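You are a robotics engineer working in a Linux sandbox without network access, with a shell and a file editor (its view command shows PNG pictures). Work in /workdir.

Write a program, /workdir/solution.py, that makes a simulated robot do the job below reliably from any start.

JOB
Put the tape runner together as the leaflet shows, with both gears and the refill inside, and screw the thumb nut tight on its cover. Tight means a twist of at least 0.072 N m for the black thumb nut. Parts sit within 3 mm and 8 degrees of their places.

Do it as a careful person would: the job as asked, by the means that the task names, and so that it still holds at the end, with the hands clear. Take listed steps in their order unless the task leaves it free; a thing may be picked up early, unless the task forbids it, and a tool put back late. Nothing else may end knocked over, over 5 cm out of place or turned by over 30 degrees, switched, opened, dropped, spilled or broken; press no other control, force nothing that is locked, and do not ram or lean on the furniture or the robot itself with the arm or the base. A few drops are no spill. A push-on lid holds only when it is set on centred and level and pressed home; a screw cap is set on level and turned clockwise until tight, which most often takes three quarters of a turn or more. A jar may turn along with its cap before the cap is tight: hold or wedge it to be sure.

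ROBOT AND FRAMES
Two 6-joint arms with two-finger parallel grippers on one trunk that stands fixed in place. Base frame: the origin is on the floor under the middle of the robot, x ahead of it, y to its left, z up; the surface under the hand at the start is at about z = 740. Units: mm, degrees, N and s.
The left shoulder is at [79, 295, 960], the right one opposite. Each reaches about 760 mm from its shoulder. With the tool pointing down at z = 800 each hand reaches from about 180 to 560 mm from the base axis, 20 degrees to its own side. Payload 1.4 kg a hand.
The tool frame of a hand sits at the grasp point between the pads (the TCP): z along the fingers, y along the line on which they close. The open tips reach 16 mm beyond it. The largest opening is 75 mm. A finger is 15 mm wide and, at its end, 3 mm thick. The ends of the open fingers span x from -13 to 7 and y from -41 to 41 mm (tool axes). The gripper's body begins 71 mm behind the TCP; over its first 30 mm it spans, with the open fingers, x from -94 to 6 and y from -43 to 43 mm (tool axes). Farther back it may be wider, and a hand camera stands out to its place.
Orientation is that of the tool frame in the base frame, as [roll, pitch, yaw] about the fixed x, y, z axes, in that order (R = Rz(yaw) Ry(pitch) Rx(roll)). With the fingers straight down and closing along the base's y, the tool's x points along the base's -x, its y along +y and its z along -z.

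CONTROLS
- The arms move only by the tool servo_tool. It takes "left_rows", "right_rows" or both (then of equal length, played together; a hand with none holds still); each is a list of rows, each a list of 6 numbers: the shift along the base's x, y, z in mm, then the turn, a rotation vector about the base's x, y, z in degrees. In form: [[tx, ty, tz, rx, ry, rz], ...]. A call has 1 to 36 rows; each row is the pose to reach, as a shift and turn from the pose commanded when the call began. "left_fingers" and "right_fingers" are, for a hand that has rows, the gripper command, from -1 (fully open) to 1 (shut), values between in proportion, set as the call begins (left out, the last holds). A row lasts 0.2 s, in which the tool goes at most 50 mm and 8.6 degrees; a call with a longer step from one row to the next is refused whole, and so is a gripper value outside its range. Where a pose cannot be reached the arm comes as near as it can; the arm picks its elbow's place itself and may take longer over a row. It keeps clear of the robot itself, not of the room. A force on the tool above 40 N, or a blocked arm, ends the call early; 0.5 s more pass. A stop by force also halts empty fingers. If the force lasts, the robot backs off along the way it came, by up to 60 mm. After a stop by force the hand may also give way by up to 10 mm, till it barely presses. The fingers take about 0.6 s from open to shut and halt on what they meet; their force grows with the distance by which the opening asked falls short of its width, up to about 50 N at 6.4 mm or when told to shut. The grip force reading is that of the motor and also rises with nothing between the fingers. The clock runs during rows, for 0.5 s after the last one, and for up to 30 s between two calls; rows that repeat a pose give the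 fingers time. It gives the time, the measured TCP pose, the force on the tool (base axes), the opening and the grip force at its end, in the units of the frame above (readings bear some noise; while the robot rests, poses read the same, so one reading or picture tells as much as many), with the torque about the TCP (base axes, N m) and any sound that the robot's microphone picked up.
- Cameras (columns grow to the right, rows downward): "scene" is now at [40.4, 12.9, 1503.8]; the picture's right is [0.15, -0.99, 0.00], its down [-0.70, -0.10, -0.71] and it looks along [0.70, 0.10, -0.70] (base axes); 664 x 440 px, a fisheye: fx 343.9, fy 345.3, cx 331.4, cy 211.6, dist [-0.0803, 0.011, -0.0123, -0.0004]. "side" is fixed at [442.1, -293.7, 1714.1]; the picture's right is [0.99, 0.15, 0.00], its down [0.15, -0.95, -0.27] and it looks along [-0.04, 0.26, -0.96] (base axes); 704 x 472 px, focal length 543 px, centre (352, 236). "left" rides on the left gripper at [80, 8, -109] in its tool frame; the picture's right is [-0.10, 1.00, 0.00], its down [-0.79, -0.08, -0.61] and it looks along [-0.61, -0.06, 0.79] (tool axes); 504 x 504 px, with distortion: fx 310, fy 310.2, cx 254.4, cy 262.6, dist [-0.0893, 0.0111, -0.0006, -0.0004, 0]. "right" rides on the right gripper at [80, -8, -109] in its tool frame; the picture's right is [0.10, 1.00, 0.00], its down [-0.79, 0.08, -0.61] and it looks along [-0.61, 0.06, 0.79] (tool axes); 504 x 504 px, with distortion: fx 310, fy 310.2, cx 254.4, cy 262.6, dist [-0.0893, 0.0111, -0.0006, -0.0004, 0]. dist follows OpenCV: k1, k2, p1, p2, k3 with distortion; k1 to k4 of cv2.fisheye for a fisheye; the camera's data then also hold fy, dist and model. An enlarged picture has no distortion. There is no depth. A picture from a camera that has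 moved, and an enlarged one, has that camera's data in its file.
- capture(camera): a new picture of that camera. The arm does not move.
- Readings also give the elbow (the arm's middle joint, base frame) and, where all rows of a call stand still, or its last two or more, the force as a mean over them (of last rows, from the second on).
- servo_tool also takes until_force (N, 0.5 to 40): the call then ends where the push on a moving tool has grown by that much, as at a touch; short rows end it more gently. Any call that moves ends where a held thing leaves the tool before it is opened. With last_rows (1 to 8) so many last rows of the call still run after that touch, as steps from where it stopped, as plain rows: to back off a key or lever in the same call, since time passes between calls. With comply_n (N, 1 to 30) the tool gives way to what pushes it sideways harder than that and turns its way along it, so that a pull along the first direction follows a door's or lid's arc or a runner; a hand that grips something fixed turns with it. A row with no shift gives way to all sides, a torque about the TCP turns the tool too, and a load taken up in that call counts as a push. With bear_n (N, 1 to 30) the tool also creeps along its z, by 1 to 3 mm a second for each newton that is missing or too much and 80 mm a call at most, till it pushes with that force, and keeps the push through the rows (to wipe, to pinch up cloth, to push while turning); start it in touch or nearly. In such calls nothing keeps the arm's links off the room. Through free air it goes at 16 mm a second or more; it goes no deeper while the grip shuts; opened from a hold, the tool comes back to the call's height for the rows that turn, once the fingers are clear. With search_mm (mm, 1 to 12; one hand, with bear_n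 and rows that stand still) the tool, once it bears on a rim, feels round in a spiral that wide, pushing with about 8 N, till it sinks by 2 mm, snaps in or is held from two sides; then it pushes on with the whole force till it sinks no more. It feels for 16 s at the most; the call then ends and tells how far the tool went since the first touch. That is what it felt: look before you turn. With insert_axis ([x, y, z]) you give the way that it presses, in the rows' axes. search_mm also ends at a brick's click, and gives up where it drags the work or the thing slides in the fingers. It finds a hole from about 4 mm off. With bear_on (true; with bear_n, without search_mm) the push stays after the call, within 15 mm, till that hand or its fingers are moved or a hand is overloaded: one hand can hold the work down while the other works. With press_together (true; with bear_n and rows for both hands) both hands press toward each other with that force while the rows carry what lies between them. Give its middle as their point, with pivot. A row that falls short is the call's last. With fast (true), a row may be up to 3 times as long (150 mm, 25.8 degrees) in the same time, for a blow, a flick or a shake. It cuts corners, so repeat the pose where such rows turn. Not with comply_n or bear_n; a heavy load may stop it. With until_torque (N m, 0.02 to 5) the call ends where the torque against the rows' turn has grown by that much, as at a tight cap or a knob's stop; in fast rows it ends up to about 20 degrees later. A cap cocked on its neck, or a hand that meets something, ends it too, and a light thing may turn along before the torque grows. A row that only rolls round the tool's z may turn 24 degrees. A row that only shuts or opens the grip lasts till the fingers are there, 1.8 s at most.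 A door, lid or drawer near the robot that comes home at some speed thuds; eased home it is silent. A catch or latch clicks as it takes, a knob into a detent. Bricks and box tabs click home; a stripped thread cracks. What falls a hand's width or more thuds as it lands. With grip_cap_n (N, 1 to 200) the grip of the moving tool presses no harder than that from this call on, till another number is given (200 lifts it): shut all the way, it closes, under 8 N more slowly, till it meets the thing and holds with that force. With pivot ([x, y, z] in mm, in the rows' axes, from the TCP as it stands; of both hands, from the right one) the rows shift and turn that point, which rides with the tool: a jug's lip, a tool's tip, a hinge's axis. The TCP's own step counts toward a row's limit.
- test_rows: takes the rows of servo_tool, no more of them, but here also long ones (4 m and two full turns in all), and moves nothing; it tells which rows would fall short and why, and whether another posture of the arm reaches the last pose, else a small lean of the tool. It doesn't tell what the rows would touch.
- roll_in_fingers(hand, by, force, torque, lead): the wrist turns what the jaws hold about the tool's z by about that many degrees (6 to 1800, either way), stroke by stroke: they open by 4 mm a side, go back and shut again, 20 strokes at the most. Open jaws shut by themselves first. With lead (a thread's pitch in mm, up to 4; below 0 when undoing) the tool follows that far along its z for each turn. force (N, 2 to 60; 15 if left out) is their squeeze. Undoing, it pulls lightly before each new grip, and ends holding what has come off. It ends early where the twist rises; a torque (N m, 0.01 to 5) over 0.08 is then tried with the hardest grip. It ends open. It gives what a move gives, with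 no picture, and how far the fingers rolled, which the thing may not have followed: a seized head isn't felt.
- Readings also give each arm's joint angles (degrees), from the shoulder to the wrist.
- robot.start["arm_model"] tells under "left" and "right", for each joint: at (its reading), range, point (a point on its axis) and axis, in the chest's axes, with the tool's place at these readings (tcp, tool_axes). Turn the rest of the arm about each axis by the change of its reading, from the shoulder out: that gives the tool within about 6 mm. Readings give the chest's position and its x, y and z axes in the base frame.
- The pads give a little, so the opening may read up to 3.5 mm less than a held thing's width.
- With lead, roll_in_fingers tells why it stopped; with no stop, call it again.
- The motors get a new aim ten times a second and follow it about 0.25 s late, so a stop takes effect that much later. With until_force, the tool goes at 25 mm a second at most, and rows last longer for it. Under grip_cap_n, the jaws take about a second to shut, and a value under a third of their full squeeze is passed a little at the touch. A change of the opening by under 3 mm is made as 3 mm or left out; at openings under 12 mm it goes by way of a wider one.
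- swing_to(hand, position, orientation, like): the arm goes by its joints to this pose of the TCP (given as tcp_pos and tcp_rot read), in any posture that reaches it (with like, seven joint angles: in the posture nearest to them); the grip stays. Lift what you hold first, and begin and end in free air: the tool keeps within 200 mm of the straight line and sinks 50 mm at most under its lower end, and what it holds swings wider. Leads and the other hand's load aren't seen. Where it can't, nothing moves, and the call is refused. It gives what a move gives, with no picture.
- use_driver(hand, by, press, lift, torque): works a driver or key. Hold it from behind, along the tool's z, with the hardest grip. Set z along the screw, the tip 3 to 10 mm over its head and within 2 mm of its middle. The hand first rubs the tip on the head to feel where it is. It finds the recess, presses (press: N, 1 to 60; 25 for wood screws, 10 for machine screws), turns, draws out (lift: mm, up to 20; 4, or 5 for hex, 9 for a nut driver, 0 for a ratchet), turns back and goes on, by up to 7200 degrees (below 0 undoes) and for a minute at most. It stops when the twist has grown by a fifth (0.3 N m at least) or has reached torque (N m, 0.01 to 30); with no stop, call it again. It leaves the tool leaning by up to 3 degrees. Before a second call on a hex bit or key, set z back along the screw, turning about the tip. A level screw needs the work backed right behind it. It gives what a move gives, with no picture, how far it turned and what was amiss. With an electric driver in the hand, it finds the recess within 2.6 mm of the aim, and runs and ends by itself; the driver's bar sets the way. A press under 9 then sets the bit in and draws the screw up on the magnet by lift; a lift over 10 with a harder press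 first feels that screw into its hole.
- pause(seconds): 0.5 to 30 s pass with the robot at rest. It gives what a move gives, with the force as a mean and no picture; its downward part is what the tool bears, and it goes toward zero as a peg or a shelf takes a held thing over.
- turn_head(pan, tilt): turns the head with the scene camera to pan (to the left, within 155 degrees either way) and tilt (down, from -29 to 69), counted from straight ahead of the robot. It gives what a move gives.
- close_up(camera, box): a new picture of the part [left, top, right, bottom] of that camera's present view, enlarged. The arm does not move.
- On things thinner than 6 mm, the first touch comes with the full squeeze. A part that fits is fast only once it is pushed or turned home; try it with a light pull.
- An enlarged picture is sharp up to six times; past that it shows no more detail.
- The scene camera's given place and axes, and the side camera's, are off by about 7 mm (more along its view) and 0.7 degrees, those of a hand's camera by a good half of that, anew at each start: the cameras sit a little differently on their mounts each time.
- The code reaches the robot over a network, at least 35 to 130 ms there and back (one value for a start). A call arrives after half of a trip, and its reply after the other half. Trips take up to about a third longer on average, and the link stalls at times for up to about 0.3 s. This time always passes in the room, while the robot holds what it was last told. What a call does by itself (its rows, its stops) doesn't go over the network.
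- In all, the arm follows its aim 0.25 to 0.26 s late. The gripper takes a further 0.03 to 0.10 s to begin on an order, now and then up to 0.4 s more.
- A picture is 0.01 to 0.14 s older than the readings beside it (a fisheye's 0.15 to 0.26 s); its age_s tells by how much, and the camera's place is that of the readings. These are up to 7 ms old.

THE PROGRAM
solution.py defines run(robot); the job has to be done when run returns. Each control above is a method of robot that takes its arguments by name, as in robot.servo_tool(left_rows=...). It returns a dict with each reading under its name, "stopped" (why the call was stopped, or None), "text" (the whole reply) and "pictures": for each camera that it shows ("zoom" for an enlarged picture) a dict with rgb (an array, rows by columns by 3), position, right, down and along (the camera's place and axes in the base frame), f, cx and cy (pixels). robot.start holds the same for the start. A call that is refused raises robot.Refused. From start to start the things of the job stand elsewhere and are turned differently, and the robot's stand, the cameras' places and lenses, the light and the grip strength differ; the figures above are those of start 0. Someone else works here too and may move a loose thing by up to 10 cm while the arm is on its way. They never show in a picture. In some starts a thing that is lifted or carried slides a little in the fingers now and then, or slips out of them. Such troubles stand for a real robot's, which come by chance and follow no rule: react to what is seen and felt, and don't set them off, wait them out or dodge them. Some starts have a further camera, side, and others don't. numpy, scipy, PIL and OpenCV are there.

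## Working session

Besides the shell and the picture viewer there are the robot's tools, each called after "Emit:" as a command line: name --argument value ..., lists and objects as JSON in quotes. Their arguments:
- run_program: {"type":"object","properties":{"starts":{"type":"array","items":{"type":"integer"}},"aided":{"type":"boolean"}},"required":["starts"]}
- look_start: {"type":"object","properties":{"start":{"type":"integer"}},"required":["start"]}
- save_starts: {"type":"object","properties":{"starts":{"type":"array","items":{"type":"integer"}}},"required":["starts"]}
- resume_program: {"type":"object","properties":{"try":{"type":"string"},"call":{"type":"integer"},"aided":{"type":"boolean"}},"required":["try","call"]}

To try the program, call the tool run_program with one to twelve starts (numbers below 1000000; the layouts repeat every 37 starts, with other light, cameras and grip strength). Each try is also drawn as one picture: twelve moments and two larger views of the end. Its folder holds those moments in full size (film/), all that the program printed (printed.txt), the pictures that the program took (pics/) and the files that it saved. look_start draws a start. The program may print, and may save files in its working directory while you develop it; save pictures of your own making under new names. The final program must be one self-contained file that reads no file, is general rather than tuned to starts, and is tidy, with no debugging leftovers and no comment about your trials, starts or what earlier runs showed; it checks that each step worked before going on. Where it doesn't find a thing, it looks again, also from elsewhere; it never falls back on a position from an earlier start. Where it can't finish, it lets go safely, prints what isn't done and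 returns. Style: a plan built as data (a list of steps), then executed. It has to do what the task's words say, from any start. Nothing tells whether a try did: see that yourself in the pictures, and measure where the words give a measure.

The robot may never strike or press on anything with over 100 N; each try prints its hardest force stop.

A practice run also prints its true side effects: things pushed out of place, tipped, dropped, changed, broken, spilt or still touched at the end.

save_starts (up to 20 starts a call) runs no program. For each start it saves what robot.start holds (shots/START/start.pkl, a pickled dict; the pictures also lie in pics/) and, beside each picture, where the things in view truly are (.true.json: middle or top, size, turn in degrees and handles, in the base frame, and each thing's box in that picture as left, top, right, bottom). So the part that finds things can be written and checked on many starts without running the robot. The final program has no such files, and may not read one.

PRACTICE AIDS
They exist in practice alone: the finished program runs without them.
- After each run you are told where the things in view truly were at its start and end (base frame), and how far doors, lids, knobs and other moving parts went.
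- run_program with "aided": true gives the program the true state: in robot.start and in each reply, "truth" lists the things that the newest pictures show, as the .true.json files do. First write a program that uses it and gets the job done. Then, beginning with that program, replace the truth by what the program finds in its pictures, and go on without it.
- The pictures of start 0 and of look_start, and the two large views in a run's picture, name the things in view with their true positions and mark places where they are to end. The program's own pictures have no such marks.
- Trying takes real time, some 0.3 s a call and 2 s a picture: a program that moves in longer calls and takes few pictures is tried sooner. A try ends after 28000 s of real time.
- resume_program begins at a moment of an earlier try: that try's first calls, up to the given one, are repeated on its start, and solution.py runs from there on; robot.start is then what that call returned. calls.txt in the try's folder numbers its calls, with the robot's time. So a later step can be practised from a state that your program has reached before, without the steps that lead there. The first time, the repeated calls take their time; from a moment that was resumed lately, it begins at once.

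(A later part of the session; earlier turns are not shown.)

```bash
cd /workdir; cat src/p3_*.py
```

```text
# ------------------------------------------------------------------------------- vision

def camera_pose(data):
    return pose(np.column_stack([data["right"], data["down"], data["along"]]), data["position"])


def raw_pixels(lens, camera, points):
    """Where points show in a camera's plain, distorted picture."""
    seen = apply(invert(camera), points)
    plane = seen[:, :2] / np.maximum(seen[:, 2:], 1)
    radius = np.linalg.norm(plane, axis=1, keepdims=True) + 1e-9
    k = lens.get("dist", (0, 0, 0, 0))
    if lens.get("model") == "fisheye":
        angle = np.arctan(radius)
        plane *= angle / radius * (1 + sum(k[i] * angle ** (2 * i + 2) for i in range(4)))
    else:
        plane *= 1 + k[0] * radius ** 2 + k[1] * radius ** 4
    return plane * [lens["f"], lens.get("fy", lens["f"])] + [lens["cx"], lens["cy"]]


def box_round(lens, camera, points):
    """A square box inside the plain picture that holds the points."""
    pixels, size = raw_pixels(lens, camera, points), np.array(lens["rgb"].shape[1::-1])
    side = int(np.clip(np.ptp(pixels, axis=0).max(), size[0] / 6, size.min()))
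    corner = np.clip((pixels.min(0) + pixels.max(0) - side) / 2, 0, size - side).astype(int)
    return [int(value) for value in (*corner, *(corner + side))]


def logarithm(colours):
    """Colours on a scale where differences between channels do not depend on the light."""
    return 100 * np.log(colours + 12)


class Picture:
    """An enlarged picture, with its camera's pose and a mask of what is hidden."""

    def __init__(self, data, camera):
        self.camera, self.f, self.centre = camera, data["f"], np.array([data["cx"], data["cy"]])
        self.plain = cv2.GaussianBlur(data["rgb"].astype(np.float32), (0, 0), .8)
        self.size = np.array(self.plain.shape[1::-1])
        self.hidden = np.zeros(self.plain.shape[:2], np.uint8)

    def project(self, points):
        seen = apply(invert(self.camera), points)
        return seen[..., :2] / np.maximum(seen[..., 2:], 1) * self.f + self.centre

    def sample(self, grid):
        return cv2.remap(self.plain, grid.astype(np.float32), None, cv2.INTER_LINEAR, borderMode=cv2.BORDER_REPLICATE)

    def hide(self, hulls, margin=1.2):
        """Leave out of all fits what lies behind these convex point sets."""
        for points in hulls:
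            outline = cv2.convexHull(np.clip(self.project(points), -2e4, 2e4).astype(np.int32))
            depth = apply(invert(self.camera), points)[:, 2].max()
            cv2.fillConvexPoly(self.hidden, outline, 1)
            cv2.polylines(self.hidden, [outline], True, 1, max(1, int(2 * margin * self.f / depth)))
        return self


class Outline:
    """The visible edge samples of a part at some pose, as they lie in a picture."""

    def __init__(self, part, picture, place, faint=True):
        rows, mixes = part.edges(apply(invert(place), picture.camera[:3, 3]))
        pixels = picture.project(apply(place, rows[:, :3]))
        keep = ((pixels > 4) & (pixels < picture.size - 5)).all(1) & (faint | (mixes != MIX_INDEX["any"]))
        keep[keep] = picture.hidden[pixels[keep, 1].astype(int), pixels[keep, 0].astype(int)] == 0
        rows, self.mixes, self.pixels = rows[keep], mixes[keep], pixels[keep]
        self.picture, self.points, self.share = picture, rows[:, :3], keep.mean()
        outward, along = (100 * (picture.project(apply(place, self.points + .01 * rows[:, k:k + 3])) - self.pixels)
                          for k in (3, 6))
        scale = np.linalg.norm(along, axis=1, keepdims=True)
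        self.tangents = along / scale
        self.normals = self.tangents[:, ::-1] * [1, -1]
        self.normals *= np.sign((outward * self.normals).sum(1, keepdims=True))
        self.teeth = rows[:, 11:] * scale

    def match(self, reach, by_hue=False):
        """For each sample, how far along its normal the picture's edge lies, and how clear it is."""
        step = max(1, reach / 14)
        count = int(np.ceil(reach / step)) + 2
        offsets = np.arange(-count, count + 1) * step
        spread = self.tangents * np.where(self.teeth > 0, self.teeth, 2)
        grid = (self.pixels[:, None, None] + self.normals[:, None, None] * offsets[:, None, None]
                + spread[:, None, None] * np.linspace(-1, 1, 9)[:, None]).reshape(len(spread), -1, 2)
        colours = self.picture.sample(grid)
        if by_hue:
            colours = np.where(IS_HUE[self.mixes, None, None], logarithm(colours), colours)
        values = np.einsum("ijk,ik->ij", colours, MIX_WEIGHTS[self.mixes]).reshape(len(spread), -1, 9)
        values = np.where(self.teeth > 0, values.max(2), values.mean(2))
        drop = values[:, :-2] - values[:, 2:]
        drop = np.where(self.mixes[:, None] == MIX_INDEX["any"], np.abs(drop), drop)
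        before, here, after, offsets = drop[:, :-2], drop[:, 1:-1], drop[:, 2:], offsets[2:-2]
        peaks = np.where((here >= before) & (here >= after), here, 0)
        best = np.arange(len(spread)), np.argmax(peaks * np.exp(-.5 * (offsets / (.8 * reach)) ** 2), 1)
        bend = np.minimum(before[best] - 2 * here[best] + after[best], -1e-6)
        fine = np.clip(.5 * (before[best] - after[best]) / bend, -.6, .6)
        return offsets[best[1]] + fine * step, np.clip((peaks[best] - 3) / 12, 0, 1)


def align(part, picture, place, reach, turns=(0,)):
    """Shift the part across the view, and turn it, to where its colours agree best."""
    soft = cv2.GaussianBlur(picture.plain, (0, 0), 2)
    mixed = np.where(IS_HUE, logarithm(soft) @ MIX_WEIGHTS.T, soft @ MIX_WEIGHTS.T)
    depth = apply(invert(picture.camera), place[:3, 3])[2]
    steps = np.arange(-int(reach * picture.f / depth / 4), int(reach * picture.f / depth / 4) + 1) * 4
    shifts = np.stack(np.meshgrid(steps, steps), -1).reshape(-1, 1, 2)
    best_score, best = -np.inf, place
    for turn in turns:
        turned = place @ pose(rot_z(turn))
        outline = Outline(part, picture, turned, faint=False)
        if len(outline.pixels) < 20:
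            continue
        some = slice(None, None, max(1, len(outline.pixels) // 80))
        sides = []
        for side in (-4, 4):
            at = np.clip((outline.pixels + side * outline.normals)[some].astype(int) + shifts, 0, picture.size - 1)
            sides.append(mixed[at[..., 1], at[..., 0], outline.mixes[some]])
        scores = np.clip(sides[0] - sides[1], -25, 40).mean(1)
        if scores.max() > best_score:
            shift = picture.camera[:3, :2] @ shifts[scores.argmax(), 0] * depth / picture.f
            best_score, best = scores.max(), moved(turned, shift)
    return best


def trust(shift, turn, axes=np.eye(3)):
    """Weights of a prior pose that is unsure by this much along and about the given axes."""
    return block_diag(*(axes / np.square(spread) @ axes.T for spread in (shift, turn)))


def refine(part, picture, place, prior, stiffness, reaches=(20, 14, 10, 6, 6, 4, 3, 3)):
    """Fit the part's pose to the picture's edges; returns it with the share of edges that were met."""
    for reach in reaches:
        outline = Outline(part, picture, place, faint=reach < 5)
        if len(outline.pixels) < 20:
            return prior, 0
        offsets, clarity = outline.match(reach, by_hue=reach >= 5)
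        found = outline.pixels + outline.normals * offsets[:, None]
        worth = np.where(outline.mixes == MIX_INDEX["any"], .25, 1)
        for narrowing in (1, .7, .5, .4, .35):
            points = apply(place, outline.points)
            seen = apply(invert(picture.camera), points)
            slope = np.c_[outline.normals, -(outline.normals * seen[:, :2]).sum(1) / seen[:, 2]]
            slope = (slope * picture.f / seen[:, 2:]) @ picture.camera[:3, :3].T
            jacobian = np.c_[slope, np.radians(np.cross(points - place[:3, 3], slope))]
            misses = ((found - picture.project(points)) * outline.normals).sum(1)
            weights = worth * clarity / (1 + (misses / (reach * narrowing + .3)) ** 2) ** 2 / (reach + 1) ** 2
            step = np.linalg.solve(jacobian.T @ (jacobian * weights[:, None]) + stiffness,
                                   jacobian.T @ (weights * misses) + stiffness @ difference(prior, place))
            place = moved(place, step[:3], step[3:])
    return place, float(np.average(clarity * (np.abs(misses) < 1.5), weights=worth))


def search(part, picture, guesses, reach, stiffness, turns=(0,)):
    """The best fit that grows from any of the guessed poses."""
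    fits = []
    for guess in guesses:
        start = align(part, picture, guess, reach, turns)
        fits.append(refine(part, picture, start, pose(start[:3, :3], guess[:3, 3]), stiffness))
    return max(fits, key=lambda fit: fit[1])


def standing_out(logs, colour):
    """A map that is high where the picture has a part's colour."""
    r, g, b = np.moveaxis(logs, -1, 0)
    return {"red": r - np.maximum(g, b), "blue": b - np.maximum(r, g), "teal": np.minimum(g, b) - r,
            "yellow": 2 * np.minimum(r, g) - r - b, "black": -np.maximum(np.maximum(r, g), b)}[colour]


def blobs(top_view, part, allowed, count):
    """Cells of a top view, 1 mm each, where a patch of the part's colour and size lies."""
    reach = int(part.radius * 1.3 + 10)
    radii = np.hypot(*np.mgrid[-reach:reach + 1, -reach:reach + 1])
    inner, outer = radii < .85 * part.radius, (radii > 1.3 * part.radius + 2) & (radii <= reach)
    kernel = (inner / inner.sum() - outer / outer.sum()).astype(np.float32)
    colour = standing_out(top_view, part.colour)
    score = np.where(allowed, cv2.filter2D(np.maximum(colour, np.median(colour)), -1, kernel), 0)
    cells, least = [], max(8, .4 * score.max())
    while len(cells) < count and score.max() > least:
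        row, column = np.unravel_index(score.argmax(), score.shape)
        cells.append((row, column))
        cv2.circle(score, (int(column), int(row)), int(2.2 * part.radius), 0, -1)
    return cells


def finger_tip(picture, expected):
    """The pixel at the top of the dark finger whose flank passes the expected points."""
    grey = picture.plain.mean(2)
    on_finger = np.clip(picture.project(expected), 0, picture.size - 1).astype(int)
    shade = grey[on_finger[:, 1], on_finger[:, 0]]
    dark, backdrop = shade.min(), np.median(grey[:len(grey) // 6])
    if backdrop < 1.5 * dark:
        return None
    _, labels = cv2.connectedComponents((grey < dark + .45 * (backdrop - dark)).astype(np.uint8))
    column, row = on_finger[shade.argmin()]
    rows, columns = np.nonzero(labels == labels[row, column])
    top = rows <= rows.min() + .2 * picture.f / 140
    return np.array([columns[top].mean(), rows.min() - .5]) if rows.min() > 2 else None
```

```bash
cd /workdir; cat src/p4_*.py src/p5_*.py
```

```text
# --------------------------------------------------------------------------------- arms

DOWN = np.diag([-1., 1., -1.])
TOOL_OFFSET = np.array([44, 0, 166.3])
UPPER_ARM, FOREARM, WRIST = 264, np.array([245, 0, 60]), np.array([0, 0, -74])
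LOWEST, HIGHEST = np.array([-100, -60, 24, -85, 20, -116]), np.array([100, 100, 142, 85, 160, 116])
PARKED = np.array([-43, 7, 115, 58, 90, 0])
PLAY = np.array([.125, .03, 0, .03, .06, 0])  # by how much each link trails its motor
OPEN = 75
GRIPPER_BODY = np.array(list(itertools.product((-94, -44, 6), (-43, 0, 43), (-71, -130))))
CAMERA_BODY = np.array(list(itertools.product((60, 100), (-30, 0, 30), (-92, -128))))


def forward(side, q):
    """Tool pose at the six joint angles; side is 1 for the left arm and -1 for the right."""
    swing, pitch = rot_z(-side * q[0]), rot_y(q[1] + q[2] + q[3] - 180)
    wrist = [20, 0, 0] + rot_y(q[1]) @ [0, 0, UPPER_ARM] + rot_y(q[1] + q[2] - 90) @ FOREARM + pitch @ WRIST
    rotation = swing @ pitch @ rot_x(side * (q[4] - 90)) @ rot_z(side * q[5]) @ DOWN
    return pose(rotation, [60, 300 * side, 960] + swing @ wrist + rotation @ TOOL_OFFSET)


def inverse(side, goal):
    """Joint angles for a tool pose, or None beyond the arm's length."""
    wrist = goal[:3, 3] - goal[:3, :3] @ TOOL_OFFSET - [60, 300 * side, 960]
    swing = bearing(wrist)
    local = rot_z(-swing) @ goal[:3, :3] @ DOWN
    roll, pitch = np.degrees(np.arcsin(np.clip(-local[1, 2], -1, 1))), bearing(local[[2, 0], 2])
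    out, _, up = [np.hypot(*wrist[:2]) - 20, 0, wrist[2]] - rot_y(pitch) @ WRIST
    forearm = np.linalg.norm(FOREARM)
    cosine = (out ** 2 + up ** 2 - UPPER_ARM ** 2 - forearm ** 2) / (2 * UPPER_ARM * forearm)
    if abs(cosine) > 1:
        return None
    bend = np.arccos(cosine)
    shoulder = bearing([up, out]) - bearing([UPPER_ARM + forearm * cosine, forearm * np.sin(bend)])
    elbow = np.degrees(bend) + bearing(FOREARM[::2])
    return np.array([-side * swing, shoulder, elbow, pitch + 180 - shoulder - elbow, 90 + side * roll,
                     side * bearing(local[1, [1, 0]])])


def finger_hulls(width):
    """Convex pieces of both fingers, in the tool's frame."""
    sections = ((16, -4.5, 7, 3), (-2, -19.5, 7, 5.5), (-40, -50, 7, 24))  # z, x from, x to, thickness
    return [np.array([[x, side * (width / 2 + y), z] for z, back, front, thickness in pair
                      for x in (back, front) for y in (0, thickness)])
            for side in (1, -1) for pair in (sections[:2], sections[1:])]


def hand_points(width):
    """Corners of the fingers, the gripper's body and the camera, in the tool's frame."""
    return np.vstack(finger_hulls(width) + [GRIPPER_BODY, CAMERA_BODY])


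class Link:
    """The robot's controls, with the newest readings."""

    def __init__(self, robot):
        self.robot, self.readings = robot, robot.start

    def call(self, control, **arguments):
        try:
            reply = getattr(self.robot, control)(**arguments)
        except self.robot.Refused as refusal:
            raise Trouble(f"{control} was refused: {refusal}") from refusal
        if "left_tcp_pos" in reply:
            self.readings = reply
        return reply

    def close_up(self, camera, box):
        return self.call("close_up", camera=camera, box=box)["pictures"]["zoom"]


class Arm:
    """One arm.  Its poses are true ones: the readings, corrected by the calibration."""

    def __init__(self, link, name):
        self.link, self.name, self.side = link, name, 1 if name == "left" else -1
        self.lens = link.readings["pictures"][name]
        self.drawn_mount = invert(self.read_pose()) @ camera_pose(self.lens)
        self.adopt(np.zeros(18))
        self.slack = np.zeros(6)
        self.parked = False
        self.load = None  # (part, its pose in the tool's frame) while something is held

    def adopt(self, errors):
        """Take on joint zero errors and the errors of the camera's mount and of the base."""
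        self.zero = errors[:6]
        self.mount = moved(self.drawn_mount, errors[6:9], errors[9:12])
        shoulder = pose(at=(60, 300 * self.side, 960))
        self.base = moved(shoulder, errors[12:15], errors[15:18]) @ invert(shoulder)

    def reading(self, name):
        return np.array(self.link.readings[f"{self.name}_{name}"])

    def read_pose(self):
        return pose(Rotation.from_euler("xyz", self.reading("tcp_rot"), degrees=True).as_matrix(),
                    self.reading("tcp_pos"))

    def joints(self):
        q = inverse(self.side, self.read_pose())
        return (self.reading("joint angles")[[0, 1, 3, 4, 5, 6]] if q is None else q) + self.slack

    def tool(self, q=None):
        return self.base @ forward(self.side, (self.joints() if q is None else q) + self.zero)

    def solve(self, goal):
        q = inverse(self.side, invert(self.base) @ goal)
        if q is None or (q - self.zero < LOWEST).any() or (q - self.zero > HIGHEST).any():
            return None
        return q - self.zero

    def strain(self, goal):
        """How near a pose takes the joints to their ends; infinite if it cannot be taken."""
        q = self.solve(goal)
        if q is None or apply(invert(self.base) @ goal, self.mount[:3, 3])[0] < 165 \
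                or apply(forward(self.side, q), GRIPPER_BODY)[:, 0].min() < 178:
            return np.inf
        margin = np.minimum(q - LOWEST, HIGHEST - q) / [1, 1, 1.3, 1, 1, .8]
        return np.inf if margin.min() < 4 else (np.maximum(0, 2 - margin / 10) ** 2).sum()

    def azimuth(self, point):
        return bearing(np.array(point[:2]) - [60, 300 * self.side])

    def rows(self, path):
        start = forward(self.side, self.joints())
        return [difference(forward(self.side, q), start).tolist() for q in path]

    def has_lost(self):
        return self.reading("width") < self.load[0].grip_width - 6

    def servo(self, path, fingers=None, **options):
        """Play rows that go through these joint angles, keeping track of the joints' play."""
        if fingers is not None:
            options[f"{self.name}_fingers"] = float(1 - 2 * min(fingers, OPEN) / OPEN)
        links = self.joints()
        reply = self.link.call("servo_tool", **{f"{self.name}_rows": self.rows(path)}, **options)
        motors = self.joints() - self.slack
        for q in path:
            links = np.where(np.abs(q - motors) > 1.2, q, links)
        self.slack = np.clip(links - motors, -PLAY, PLAY)
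        if self.load and self.has_lost():
            raise Trouble(f"the {self.load[0].name} slipped out of the fingers")
        return reply

    def follow(self, waypoints, step=30):
        """Go through joint waypoints in rows of limited length."""
        path, q = [], self.joints()
        for waypoint in waypoints:
            gap = difference(forward(self.side, waypoint), forward(self.side, q))
            count = int(max(np.linalg.norm(gap[:3]) / step, np.linalg.norm(gap[3:]) / 7,
                            np.abs(waypoint - q).max() / 9)) + 1
            path += list(np.linspace(q, waypoint, count + 1)[1:])
            q = waypoint
        for first in range(0, len(path), 18):
            reply = self.servo(path[first:first + 18] + path[-1:] * (first + 18 >= len(path)))
            if reply["stopped"]:
                raise Trouble(f"the {self.name} arm was stopped: {reply['stopped']}")
        if np.linalg.norm(difference(self.tool(q), self.tool())[:3]) > 25:
            raise Trouble(f"the {self.name} arm fell short")

    def route(self, goal, start, level=False):
        """Waypoints that take the TCP straight to the goal; if level, nothing dips on the way."""
        end = self.solve(goal)
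        if end is None:
            raise Trouble(f"a pose is beyond the {self.name} arm's reach")
        first = self.tool(start)
        points = hand_points(self.reading("width"))
        if self.load:
            points = np.vstack([points, apply(self.load[1], self.load[0].points())])
        floor = min(apply(frame, points)[:, 2].min() for frame in (first, goal))
        waypoints = []
        for share in np.linspace(0, 1, 2 + int(max(np.abs(end - start).max() / 6.5,
                                                   np.linalg.norm(goal[:3, 3] - first[:3, 3]) / 28)))[1:]:
            blend = start + share * (end - start)
            frame = pose(self.tool(blend)[:3, :3], first[:3, 3] + share * (goal[:3, 3] - first[:3, 3]))
            q = self.solve(raised(frame, level * max(0, floor - apply(frame, points)[:, 2].min())))
            waypoints.append(blend if q is None else q)
        return waypoints

    def gate(self, q):
        """The drawn-in posture from which the arm comes out of, or goes back to, its parking place."""
        return np.r_[np.clip(q[0], PARKED[0], 15), PARKED[1:]]

    def way_to(self, goal):
        if not self.parked or self.solve(goal) is None:
            return self.route(goal, self.joints(), level=True)
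        gate = self.gate(self.solve(goal))
        return [gate] + self.route(goal, gate, level=True)

    def can_take(self, *goals):
        """Whether the robot agrees that the arm gets to these poses, clear of its own body."""
        path = self.way_to(goals[0])
        for goal in goals[1:]:
            path += self.route(goal, path[-1])
        path = path[::-(1 + len(path) // 34)][::-1]
        return "fall short" not in self.link.call("test_rows", **{f"{self.name}_rows": self.rows(path)})["text"]

    def travel(self, goal):
        path, self.parked = self.way_to(goal), False
        self.follow(path)

    def slide(self, goal, step=10):
        self.follow(self.route(goal, self.joints()), step)

    def rise(self, height):
        """Go straight up till the fingers and their load are at least this high over the board."""
        points = apply(self.load[1], self.load[0].points()) if self.load else hand_points(OPEN)
        for _ in range(3):
            missing = BOARD_TOP + height - apply(self.tool(), points)[:, 2].min()
            if missing > 1:
                lifts = [moved(self.tool(), rot_z(self.azimuth(self.tool()[:3, 3])) @ [-back, 0, missing + 5])
                         for back in (0, 3, 8, 20, 40)]
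                self.slide(next((lift for lift in lifts if self.solve(lift) is not None), lifts[0]), 15)

    def park(self):
        if not self.parked:
            self.rise(45)
            gate = self.gate(self.joints())
            self.follow(self.route(self.tool(gate), self.joints(), level=True) + [PARKED], 40)
            self.parked = True

    def nudge(self, step, rows=1):
        """One small move of the command: a shift and a rotation vector."""
        q = inverse(self.side, invert(self.base) @ moved(self.tool(), step[:3], step[3:]))
        if q is None:
            raise Trouble(f"the {self.name} arm is at the end of its reach")
        return self.servo(list(np.linspace(self.joints(), q - self.zero, rows + 1)[1:]))

    def settle(self, goal, sideways=.8, upright=1.2, tries=6):
        """Work off what the joints' friction leaves between the tool and the goal."""
        for _ in range(tries):
            gap = difference(goal, self.tool())
            if np.hypot(*gap[:2]) < sideways and abs(gap[2]) < upright and np.linalg.norm(gap[3:]) < .9:
                break
            self.nudge(np.clip(.85 * gap, -5, 5))
        return difference(goal, self.tool())

    def open(self, width=OPEN):
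        self.load = None
        self.servo([self.joints()], fingers=width)

    def shut(self, force):
        if self.servo([self.joints()] * 2, fingers=0, grip_cap_n=force)["stopped"]:
            raise Trouble("the fingers caught on something as they shut")
        return self.reading("width")

    def picture(self, points, margin=0):
        """An enlarged picture of these points and a margin round them, with the fingers masked."""
        camera = self.tool() @ self.mount
        points = np.vstack([points + camera[:3, :2] @ [margin * k, margin * k] for k in (1, -1)])
        data = self.link.close_up(self.name, box_round(self.lens, camera, points))
        fingers = [apply(self.tool(), hull) for hull in finger_hulls(self.reading("width"))]
        return Picture(data, self.tool() @ self.mount).hide(fingers)

    def viewpoints(self, target, spin=0, roll=0, lean=5, clearance=45):
        """Tool poses, the best first, from which the camera has the target in front of the fingers."""
        options = []
        for more, height in itertools.product((0, 10, 20, 30, -15), (0, 30, 70)):
            rotation = rot_z(self.azimuth(target)) @ rot_y(-lean - more) @ rot_x(roll) @ rot_z(spin) @ DOWN
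            z = BOARD_TOP + clearance + height - (hand_points(OPEN) @ rotation[2]).min()
            offset = rotation @ self.mount[:3, 3]
            for row in (-.3, 0):
                ray = rotation @ self.mount[:3, :3] @ [0, row, 1]
                if ray[2] < -.42:
                    frame = pose(rotation, target + ray * (z + offset[2] - target[2]) / ray[2] - offset)
                    options.append((self.strain(frame) + abs(more) / 12 + height / 30 + 2 * row, len(options), frame))
        return [frame for cost, _, frame in sorted(options) if np.isfinite(cost)]

    def go_to_see(self, target, **manner):
        for frame in self.viewpoints(target, **manner)[:4]:
            if self.can_take(frame):
                self.travel(frame)
                return True
        return False


# -------------------------------------------------------------------------- calibration

CALIBRATION_VIEWS = (dict(lean=10, clearance=70), dict(spin=-85, clearance=55), dict(spin=-45, lean=20, roll=18),
                     dict(lean=32), dict(spin=45, lean=20, roll=-18), dict(spin=85), dict(lean=12))
SPARE_VIEWS = (dict(spin=-25, lean=25), dict(spin=25, lean=25), dict(spin=-60, lean=10, clearance=70),
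               dict(spin=60, lean=10, clearance=70))
ERROR_SPREAD = np.array([.5, 1, 1, 4, 3, 3] + [5] * 3 + [.4] * 3 + [20] * 3 + [.6, .6, 3])


def tip_point(side, width):
    return np.array([7, side * (width / 2 + 2), 16])


def solve_errors(arm, shell, sightings, tips):
    """Give the arm the errors that best explain its sightings of the shell and of its finger tips."""
    middle = pose(at=(20, 0, 10))

    def misses(errors):
        arm.adopt(errors)
        parts = [errors / ERROR_SPREAD]
        for q, seen in sightings:
            parts.append(difference(arm.tool(q) @ arm.mount @ seen @ middle, shell @ middle) / np.repeat([.6, .25], 3))
        for point, ray in tips:
            seen = apply(invert(arm.mount), point)
            parts.append((seen[:2] - ray * seen[2]) / .15)
        return np.concatenate(parts)

    result = least_squares(misses, np.zeros(18), loss="soft_l1", x_scale=ERROR_SPREAD)
    return np.sqrt(np.mean(misses(result.x)[18:] ** 2))


def sight_tips(arm):
    """Rays to the tips of the open fingers, in the camera's frame."""
    tips = []
    for side in (1, -1):
        point = tip_point(side, arm.reading("width"))
        picture = arm.picture(apply(arm.tool(), [point]), 22)
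        flank = [point + [-4, across, -down] for across in np.arange(-6, 7, 1.5) for down in (8, 12)]
        pixel = finger_tip(picture, apply(arm.tool(), flank))
        if pixel is not None and np.linalg.norm(pixel - picture.project(apply(arm.tool(), point))) < picture.f / 25:
            tips.append((point, (pixel - picture.centre) / picture.f))
    return tips


def calibrate(arm, shell):
    """Look at the shell from several sides and work out the arm's and the camera's errors."""
    sightings, tips, misfit = [], [], np.inf
    for index, manner in enumerate(CALIBRATION_VIEWS + SPARE_VIEWS):
        if index >= len(CALIBRATION_VIEWS) and len(sightings) >= 6 and len(tips) == 2 and misfit < 1.5:
            break
        if not arm.go_to_see(apply(shell, SHELL.middle()), **manner):
            continue
        reach = 50 if not sightings else 25 if len(sightings) < 3 else 12
        picture = arm.picture(apply(shell, SHELL.points()), reach)
        guesses = [moved(shell, picture.camera[:3, 2] * depth) for depth in (0, -reach / 3, reach / 3)]
        place, quality = search(SHELL, picture, guesses, reach, trust(40, 10), (-6, -3, 0, 3, 6))
        if quality < .5:
            continue
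        sightings.append((arm.joints(), invert(picture.camera) @ place))
        if len(tips) < 2 and len(sightings) >= 4:
            tips = sight_tips(arm)
        misfit = solve_errors(arm, shell, sightings, tips)
    if len(sightings) < 4 or misfit > 3:
        raise Trouble(f"the {arm.name} arm could not be calibrated")
```

```bash
cd /workdir; cat src/p6_*.py src/p7_*.py
```

```text
# ---------------------------------------------------------------------------- the bench

CARRY = 36        # height over the board at which parts are carried, clear of the stud
MAP_X, MAP_Y = np.arange(150, 820), np.arange(-520, 540)


class Bench:
    """Where the shell and the parts are, and how they are found."""

    def __init__(self, link, arms):
        self.link, self.arms = link, arms
        self.shell, self.places, self.fitted = None, {}, []
        self.lens = None

    def beyond_board(self, points):
        """How far points lie outside the board, along and across it."""
        return np.abs(apply(invert(self.shell), points)[..., :2] - BOARD_MIDDLE) - BOARD_HALF

    def floor(self, points):
        return BOARD_TOP - BOARD_THICKNESS * (self.beyond_board(points).max(-1) > 2)

    def head_picture(self, points):
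        data = self.link.close_up("scene", box_round(self.lens, camera_pose(self.lens), points))
        return Picture(data, camera_pose(data))

    def top_view(self):
        """The bench as from straight above, in logarithms of the colours."""
        cells = np.stack(np.meshgrid(MAP_X, MAP_Y, [BOARD_TOP + 6], indexing="ij"), -1)[:, :, 0]
        halves = []
        for half in np.array_split(cells, 2, axis=1):
            picture = self.head_picture(half[::60, ::48].reshape(-1, 3))
            halves.append(logarithm(picture.sample(picture.project(half))))
        return cells, np.hstack(halves)

    def identify(self, part, cells, top_view, allowed):
        """Of the patches that could be the part, the one whose close-up fits it best."""
        fits = []
        for cell in blobs(top_view, part, allowed, 3):
            guess = pose(at=(*cells[cell][:2], BOARD_TOP))
            reach = part.span() - part.radius + 20
            picture = self.head_picture(apply(guess, [[-reach, 0, 0], [reach, 0, 0], [0, -reach, 0], [0, reach, 0]]))
            tilt = .3 if part is SHELL else 8
            fits.append(search(part, picture, [guess], .8 * part.radius, trust((50, 50, .3), (tilt, tilt, 50)),
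                               (0,) if part.round else range(0, 360, 8)))
            if fits[-1][1] > .72:
                break
        place, quality = max(fits, key=lambda fit: fit[1], default=(None, 0))
        return place if quality > .25 else None

    def survey(self, parts, head=(0, 58)):
        """Take the arms out of the head camera's view and find the parts with it."""
        for arm in self.arms:
            arm.park()
        if self.lens is None or head != self.head:
            self.link.call("turn_head", pan=head[0], tilt=head[1])
            self.lens, self.head = self.link.call("capture", camera="scene")["pictures"]["scene"], head
        cells, top_view = self.top_view()
        allowed = cells[..., 0] > 185
        if self.shell is None:
            place = self.identify(SHELL, cells, top_view, allowed & (cells[..., 0] < 680) & (abs(cells[..., 1]) < 330))
            if place is None:
                raise Trouble("the shell is not in sight")
            self.shell = pose(rot_z(bearing(place[:, 0])), (*place[:2, 3], BOARD_TOP))
        local = apply(invert(self.shell), cells)
        allowed &= (self.beyond_board(cells).max(-1) < 170) & (local[..., 1] < LEAFLET_FOOT + 20)
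        for part in parts:
            taken = SHELL.distance(local * [1, 1, 0] + [0, 0, 1]) < 3 if part is NUT else np.False_
            self.places[part] = self.identify(part, cells, top_view, allowed & ~taken)

    def resting_poses(self, part, place):
        """Ways in which a part seen about here may lie: flat, or tipped over the board's edge."""
        level = pose(rot_z(bearing(place[:, 0])), (*place[:2, 3], BOARD_TOP))
        beyond = self.beyond_board(apply(level, part.points()))
        guesses = [level] if beyond.max(1).min() < 12 else []
        if beyond.max(1).min() > -12:
            guesses.append(raised(level, -BOARD_THICKNESS))
        outward = np.sign(apply(invert(self.shell), level[:3, 3])[:2] - BOARD_MIDDLE)
        middle = pose(at=part.middle())
        for axis in (0, 1):
            if beyond[:, axis].min() < 12 and beyond[:, axis].max() > -12:
                hinge = np.cross([0, 0, 1], self.shell[:3, axis] * outward[axis])
                guesses += [moved(level @ middle, (0, 0, -2), hinge * tilt) @ invert(middle)
                            for tilt in ((22, 42) if part.round else (10, 20))]
        return guesses

    def steadied(self, place):
        """The pose made level if it is that of a part lying flat."""
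        if tilt_of(place) > 2.5:
            return place
        return pose(rot_z(bearing(place[:, 0])), place[:3, 3])

    def inspect(self, arm, part):
        """Measure a loose part with a hand camera, from a second side if need be."""
        rough = self.places[part]
        for spin in (0, 45, -45):
            if arm.go_to_see(apply(rough, part.middle()), spin=spin):
                picture = arm.picture(apply(rough, part.points()), 18)
                place, quality = search(part, picture, [rough] + self.resting_poses(part, rough), 20,
                                        trust((30, 30, 5), (6, 6, 20)), (0,) if part.round else (-10, -5, 0, 5, 10))
                if quality > .5:
                    self.places[part] = self.steadied(place)
                    return
                if quality < .2:
                    break
        self.places[part] = None
        raise Trouble(f"the {part.name} is not where it was seen")

    def seat_of(self, part, shell=None):
        return (self.shell if shell is None else shell) @ pose(at=part.seat)

    def sight_shell(self, arm, prior, doubt, also=()):
        """The shell as this arm sees it from where it stands, past the parts that are on it."""
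        picture = arm.picture(apply(prior, SHELL.points()), 6)
        covering = [(part, self.seat_of(part, prior)) for part in self.fitted + list(also)]
        if arm.load:
            covering.append((arm.load[0], arm.tool() @ arm.load[1]))
        for part, place in covering:
            picture.hide([apply(place, points) for points in part.shell_points()], 2)
        place, quality = refine(SHELL, picture, prior, prior, trust((doubt, doubt, .5), (.3, .3, doubt / 2)),
                                (14, 10, 6, 6, 4, 3, 3))
        return place if quality > .4 else prior

    def sight_load(self, arm):
        """Measure how the held part sits in the fingers, which keep it square to their line."""
        part, hold = arm.load
        expected, line = arm.tool() @ hold, arm.tool()[:3, 1]
        axes = np.column_stack([np.cross(line, expected[:3, 2]), line, expected[:3, 2]])
        picture = arm.picture(apply(expected, part.points()), 8)
        fit = refine(part, picture, expected, expected, trust((2, .8, 1.2), (.5, 2.5, 5), axes), (14, 10, 6, 6, 4, 3, 3))
        if fit[1] < .7:
            pinch = pose(at=apply(arm.tool(), [1, 0, 12]))
            guesses = [moved(pinch, turn=line * swing) @ invert(pinch) @ expected for swing in (0, 10, -10, 22, -22)]
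            slid = search(part, picture, guesses, 8, trust((5, 1.5, 4), (.8, 8, 20), axes),
                          (0,) if part.round else range(-35, 36, 5))
            fit = slid if slid[1] > fit[1] + .04 else fit
        if fit[1] < .35:
            raise Trouble(f"the {part.name} cannot be made out in the fingers")
        arm.load = part, invert(arm.tool()) @ fit[0]

    def crowding(self, frame, width, ignoring):
        """Cost of how near the hand comes to things at this pose; infinite if it meets one."""
        points = apply(frame, hand_points(width))
        if (points[:, 2] < self.floor(points) + 1).any():
            return np.inf
        low = points[points[:, 2] < BOARD_TOP + CARRY]
        things = [(SHELL, self.shell, 0)] + [(part, place, 2) for part, place in self.places.items()
                                             if part is not ignoring and place is not None]
        for part, place, margin in things:
            if len(low) and part.distance(apply(invert(place), low)).min() < margin:
                return np.inf
        local = apply(invert(self.shell), points)
        return max(0, (local[:, 1] - .45 * (local[:, 2] + BOARD_THICKNESS)).max() - LEAFLET_FOOT + 15) / 6


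# ----------------------------------------------------------------------------- planning

@dataclass
class Hold:
    """A way to hold a part: the tool's pose in the part's frame."""
    tool: np.ndarray
    lean: float
    skew: float
    opening: float


def holds(part):
    """All the holds that are considered.  Leaning the hand about the fingers' line adds reach."""
    if part.round:
        yaws = [(yaw, 0) for yaw in range(0, 360, 15)]
    else:
        yaws = [(end + skew, skew) for end in (0, 180) for skew in part.grip_skews]
    for (yaw, skew), lean in itertools.product(yaws, (-14, 0, 10, 20, 30, 40, 50)):
        rotation = rot_z(yaw) @ rot_y(-lean) @ DOWN
        tip = np.array([1 + max(lean, 0) / 12, 0, 16])
        lowest = min(rotation[2] @ ([x, 0, 16] - tip) for x in (-4.5, 7))
        yield Hold(pose(rotation, [0, 0, part.grip_floor - lowest] - rotation @ tip), lean, skew,
                   min(OPEN, part.grip_width + 14 + abs(skew) / 3))


class Planner:
    """Chooses arm and hold, and a place on the board to change the hold where one will not do."""

    def __init__(self, bench):
        self.bench = bench

    def reach_cost(self, arm, part, frame, opening):
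        cost = arm.strain(frame)
        if np.isfinite(cost):
            cost += arm.strain(raised(frame, CARRY)) / 2 + self.bench.crowding(frame, opening, part)
        return cost

    def pick_cost(self, arm, part, place, hold):
        cost = self.reach_cost(arm, part, place @ hold.tool, hold.opening)
        return cost + (hold.lean / 30) ** 2 + (hold.skew / 16) ** 2

    def seating(self, arm, part, tool):
        """Cost and pose, in the shell's frame, of seating a part that is held like this."""
        lean = tilt_of(tool @ pose(DOWN))
        options = []
        for yaw in range(0, 360, 10) if part.round else (0,):
            seat = pose(rot_z(yaw), part.seat)
            frame = self.bench.shell @ seat @ tool
            turned = abs((bearing(-frame[:, 0]) - arm.azimuth(frame[:3, 3]) + 180) % 360 - 180)
            options.append((self.reach_cost(arm, part, frame, part.grip_width + 8) + turned / 200, seat))
        cost, seat = min(options, key=lambda option: option[0])
        return cost + (lean / 17) ** 2, seat

    def seating_holds(self, part):
        """The holds, with their arm and cost, in which the part can go onto the shell."""
        options, known = [], {}
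        for arm, hold in itertools.product(self.bench.arms, holds(part)):
            if abs(hold.skew) <= 10 and hold.lean <= 40:
                key = (arm, hold.lean) if part.round else id(hold)
                if not part.round or key not in known:
                    known[key] = self.seating(arm, part, hold.tool)[0] + abs(hold.skew) / 8
                if np.isfinite(known[key]):
                    options.append((known[key], arm, hold))
        return options

    def spots(self, part, seating_holds):
        """Free places on the board, with the cost of taking the part from there to the shell."""
        bench, found = self.bench, []
        things = [(SHELL, bench.shell)] + [item for item in bench.places.items()
                                           if item[0] is not part and item[1] is not None]
        cheapest = sorted(seating_holds, key=lambda option: option[0])[:48]
        for x, y, yaw in itertools.product(range(-200, 201, 50), range(-90, 91, 45),
                                           (0,) if part.round else range(0, 360, 30)):
            place = bench.shell @ pose(rot_z(yaw), (*(BOARD_MIDDLE + [x, y]), 0))
            points = apply(place, part.points() * [1, 1, 0] + [0, 0, 1])
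            if bench.beyond_board(points).max() < -8 and all(
                    other.distance(apply(invert(at), points) * [1, 1, 0] + [0, 0, 1]).min() > 24 for other, at in things):
                cost = np.inf
                for seating_cost, arm, hold in cheapest:
                    if seating_cost < cost:
                        cost = min(cost, seating_cost + self.pick_cost(arm, part, place, hold))
                if np.isfinite(cost):
                    found.append((cost, place))
        return sorted(found, key=lambda spot: spot[0])[:90]

    def staging(self, arm, part, tool, opening, spots):
        """Cost and pose of the best spot at which a part held like this can be laid down."""
        best = np.inf, None
        for cost, spot in spots:
            for yaw in range(0, 360, 30) if part.round else (0,):
                if cost < best[0]:
                    place = spot @ pose(rot_z(yaw))
                    total = cost + self.reach_cost(arm, part, place @ tool, opening)
                    best = min(best, (total, place), key=lambda option: option[0])
        return best

    def plans(self, part):
        """Ways to take the part, the best first: (arm, hold, whether it goes straight onto the shell)."""
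        place, seating_holds = self.bench.places[part], self.seating_holds(part)
        plans = [(cost + self.pick_cost(arm, part, place, hold), arm, hold, True) for cost, arm, hold in seating_holds]
        if min((plan[0] for plan in plans), default=np.inf) > 5:
            spots = self.spots(part, seating_holds)
            picks = [(self.pick_cost(arm, part, place, hold), arm, hold)
                     for arm, hold in itertools.product(self.bench.arms, holds(part))]
            for cost, arm, hold in sorted(picks, key=lambda pick: pick[0])[:12]:
                plans.append((3 + cost + self.staging(arm, part, hold.tool, hold.opening, spots)[0], arm, hold, False))
        return [plan[1:] for plan in sorted(plans, key=lambda plan: plan[0]) if np.isfinite(plan[0])]
```

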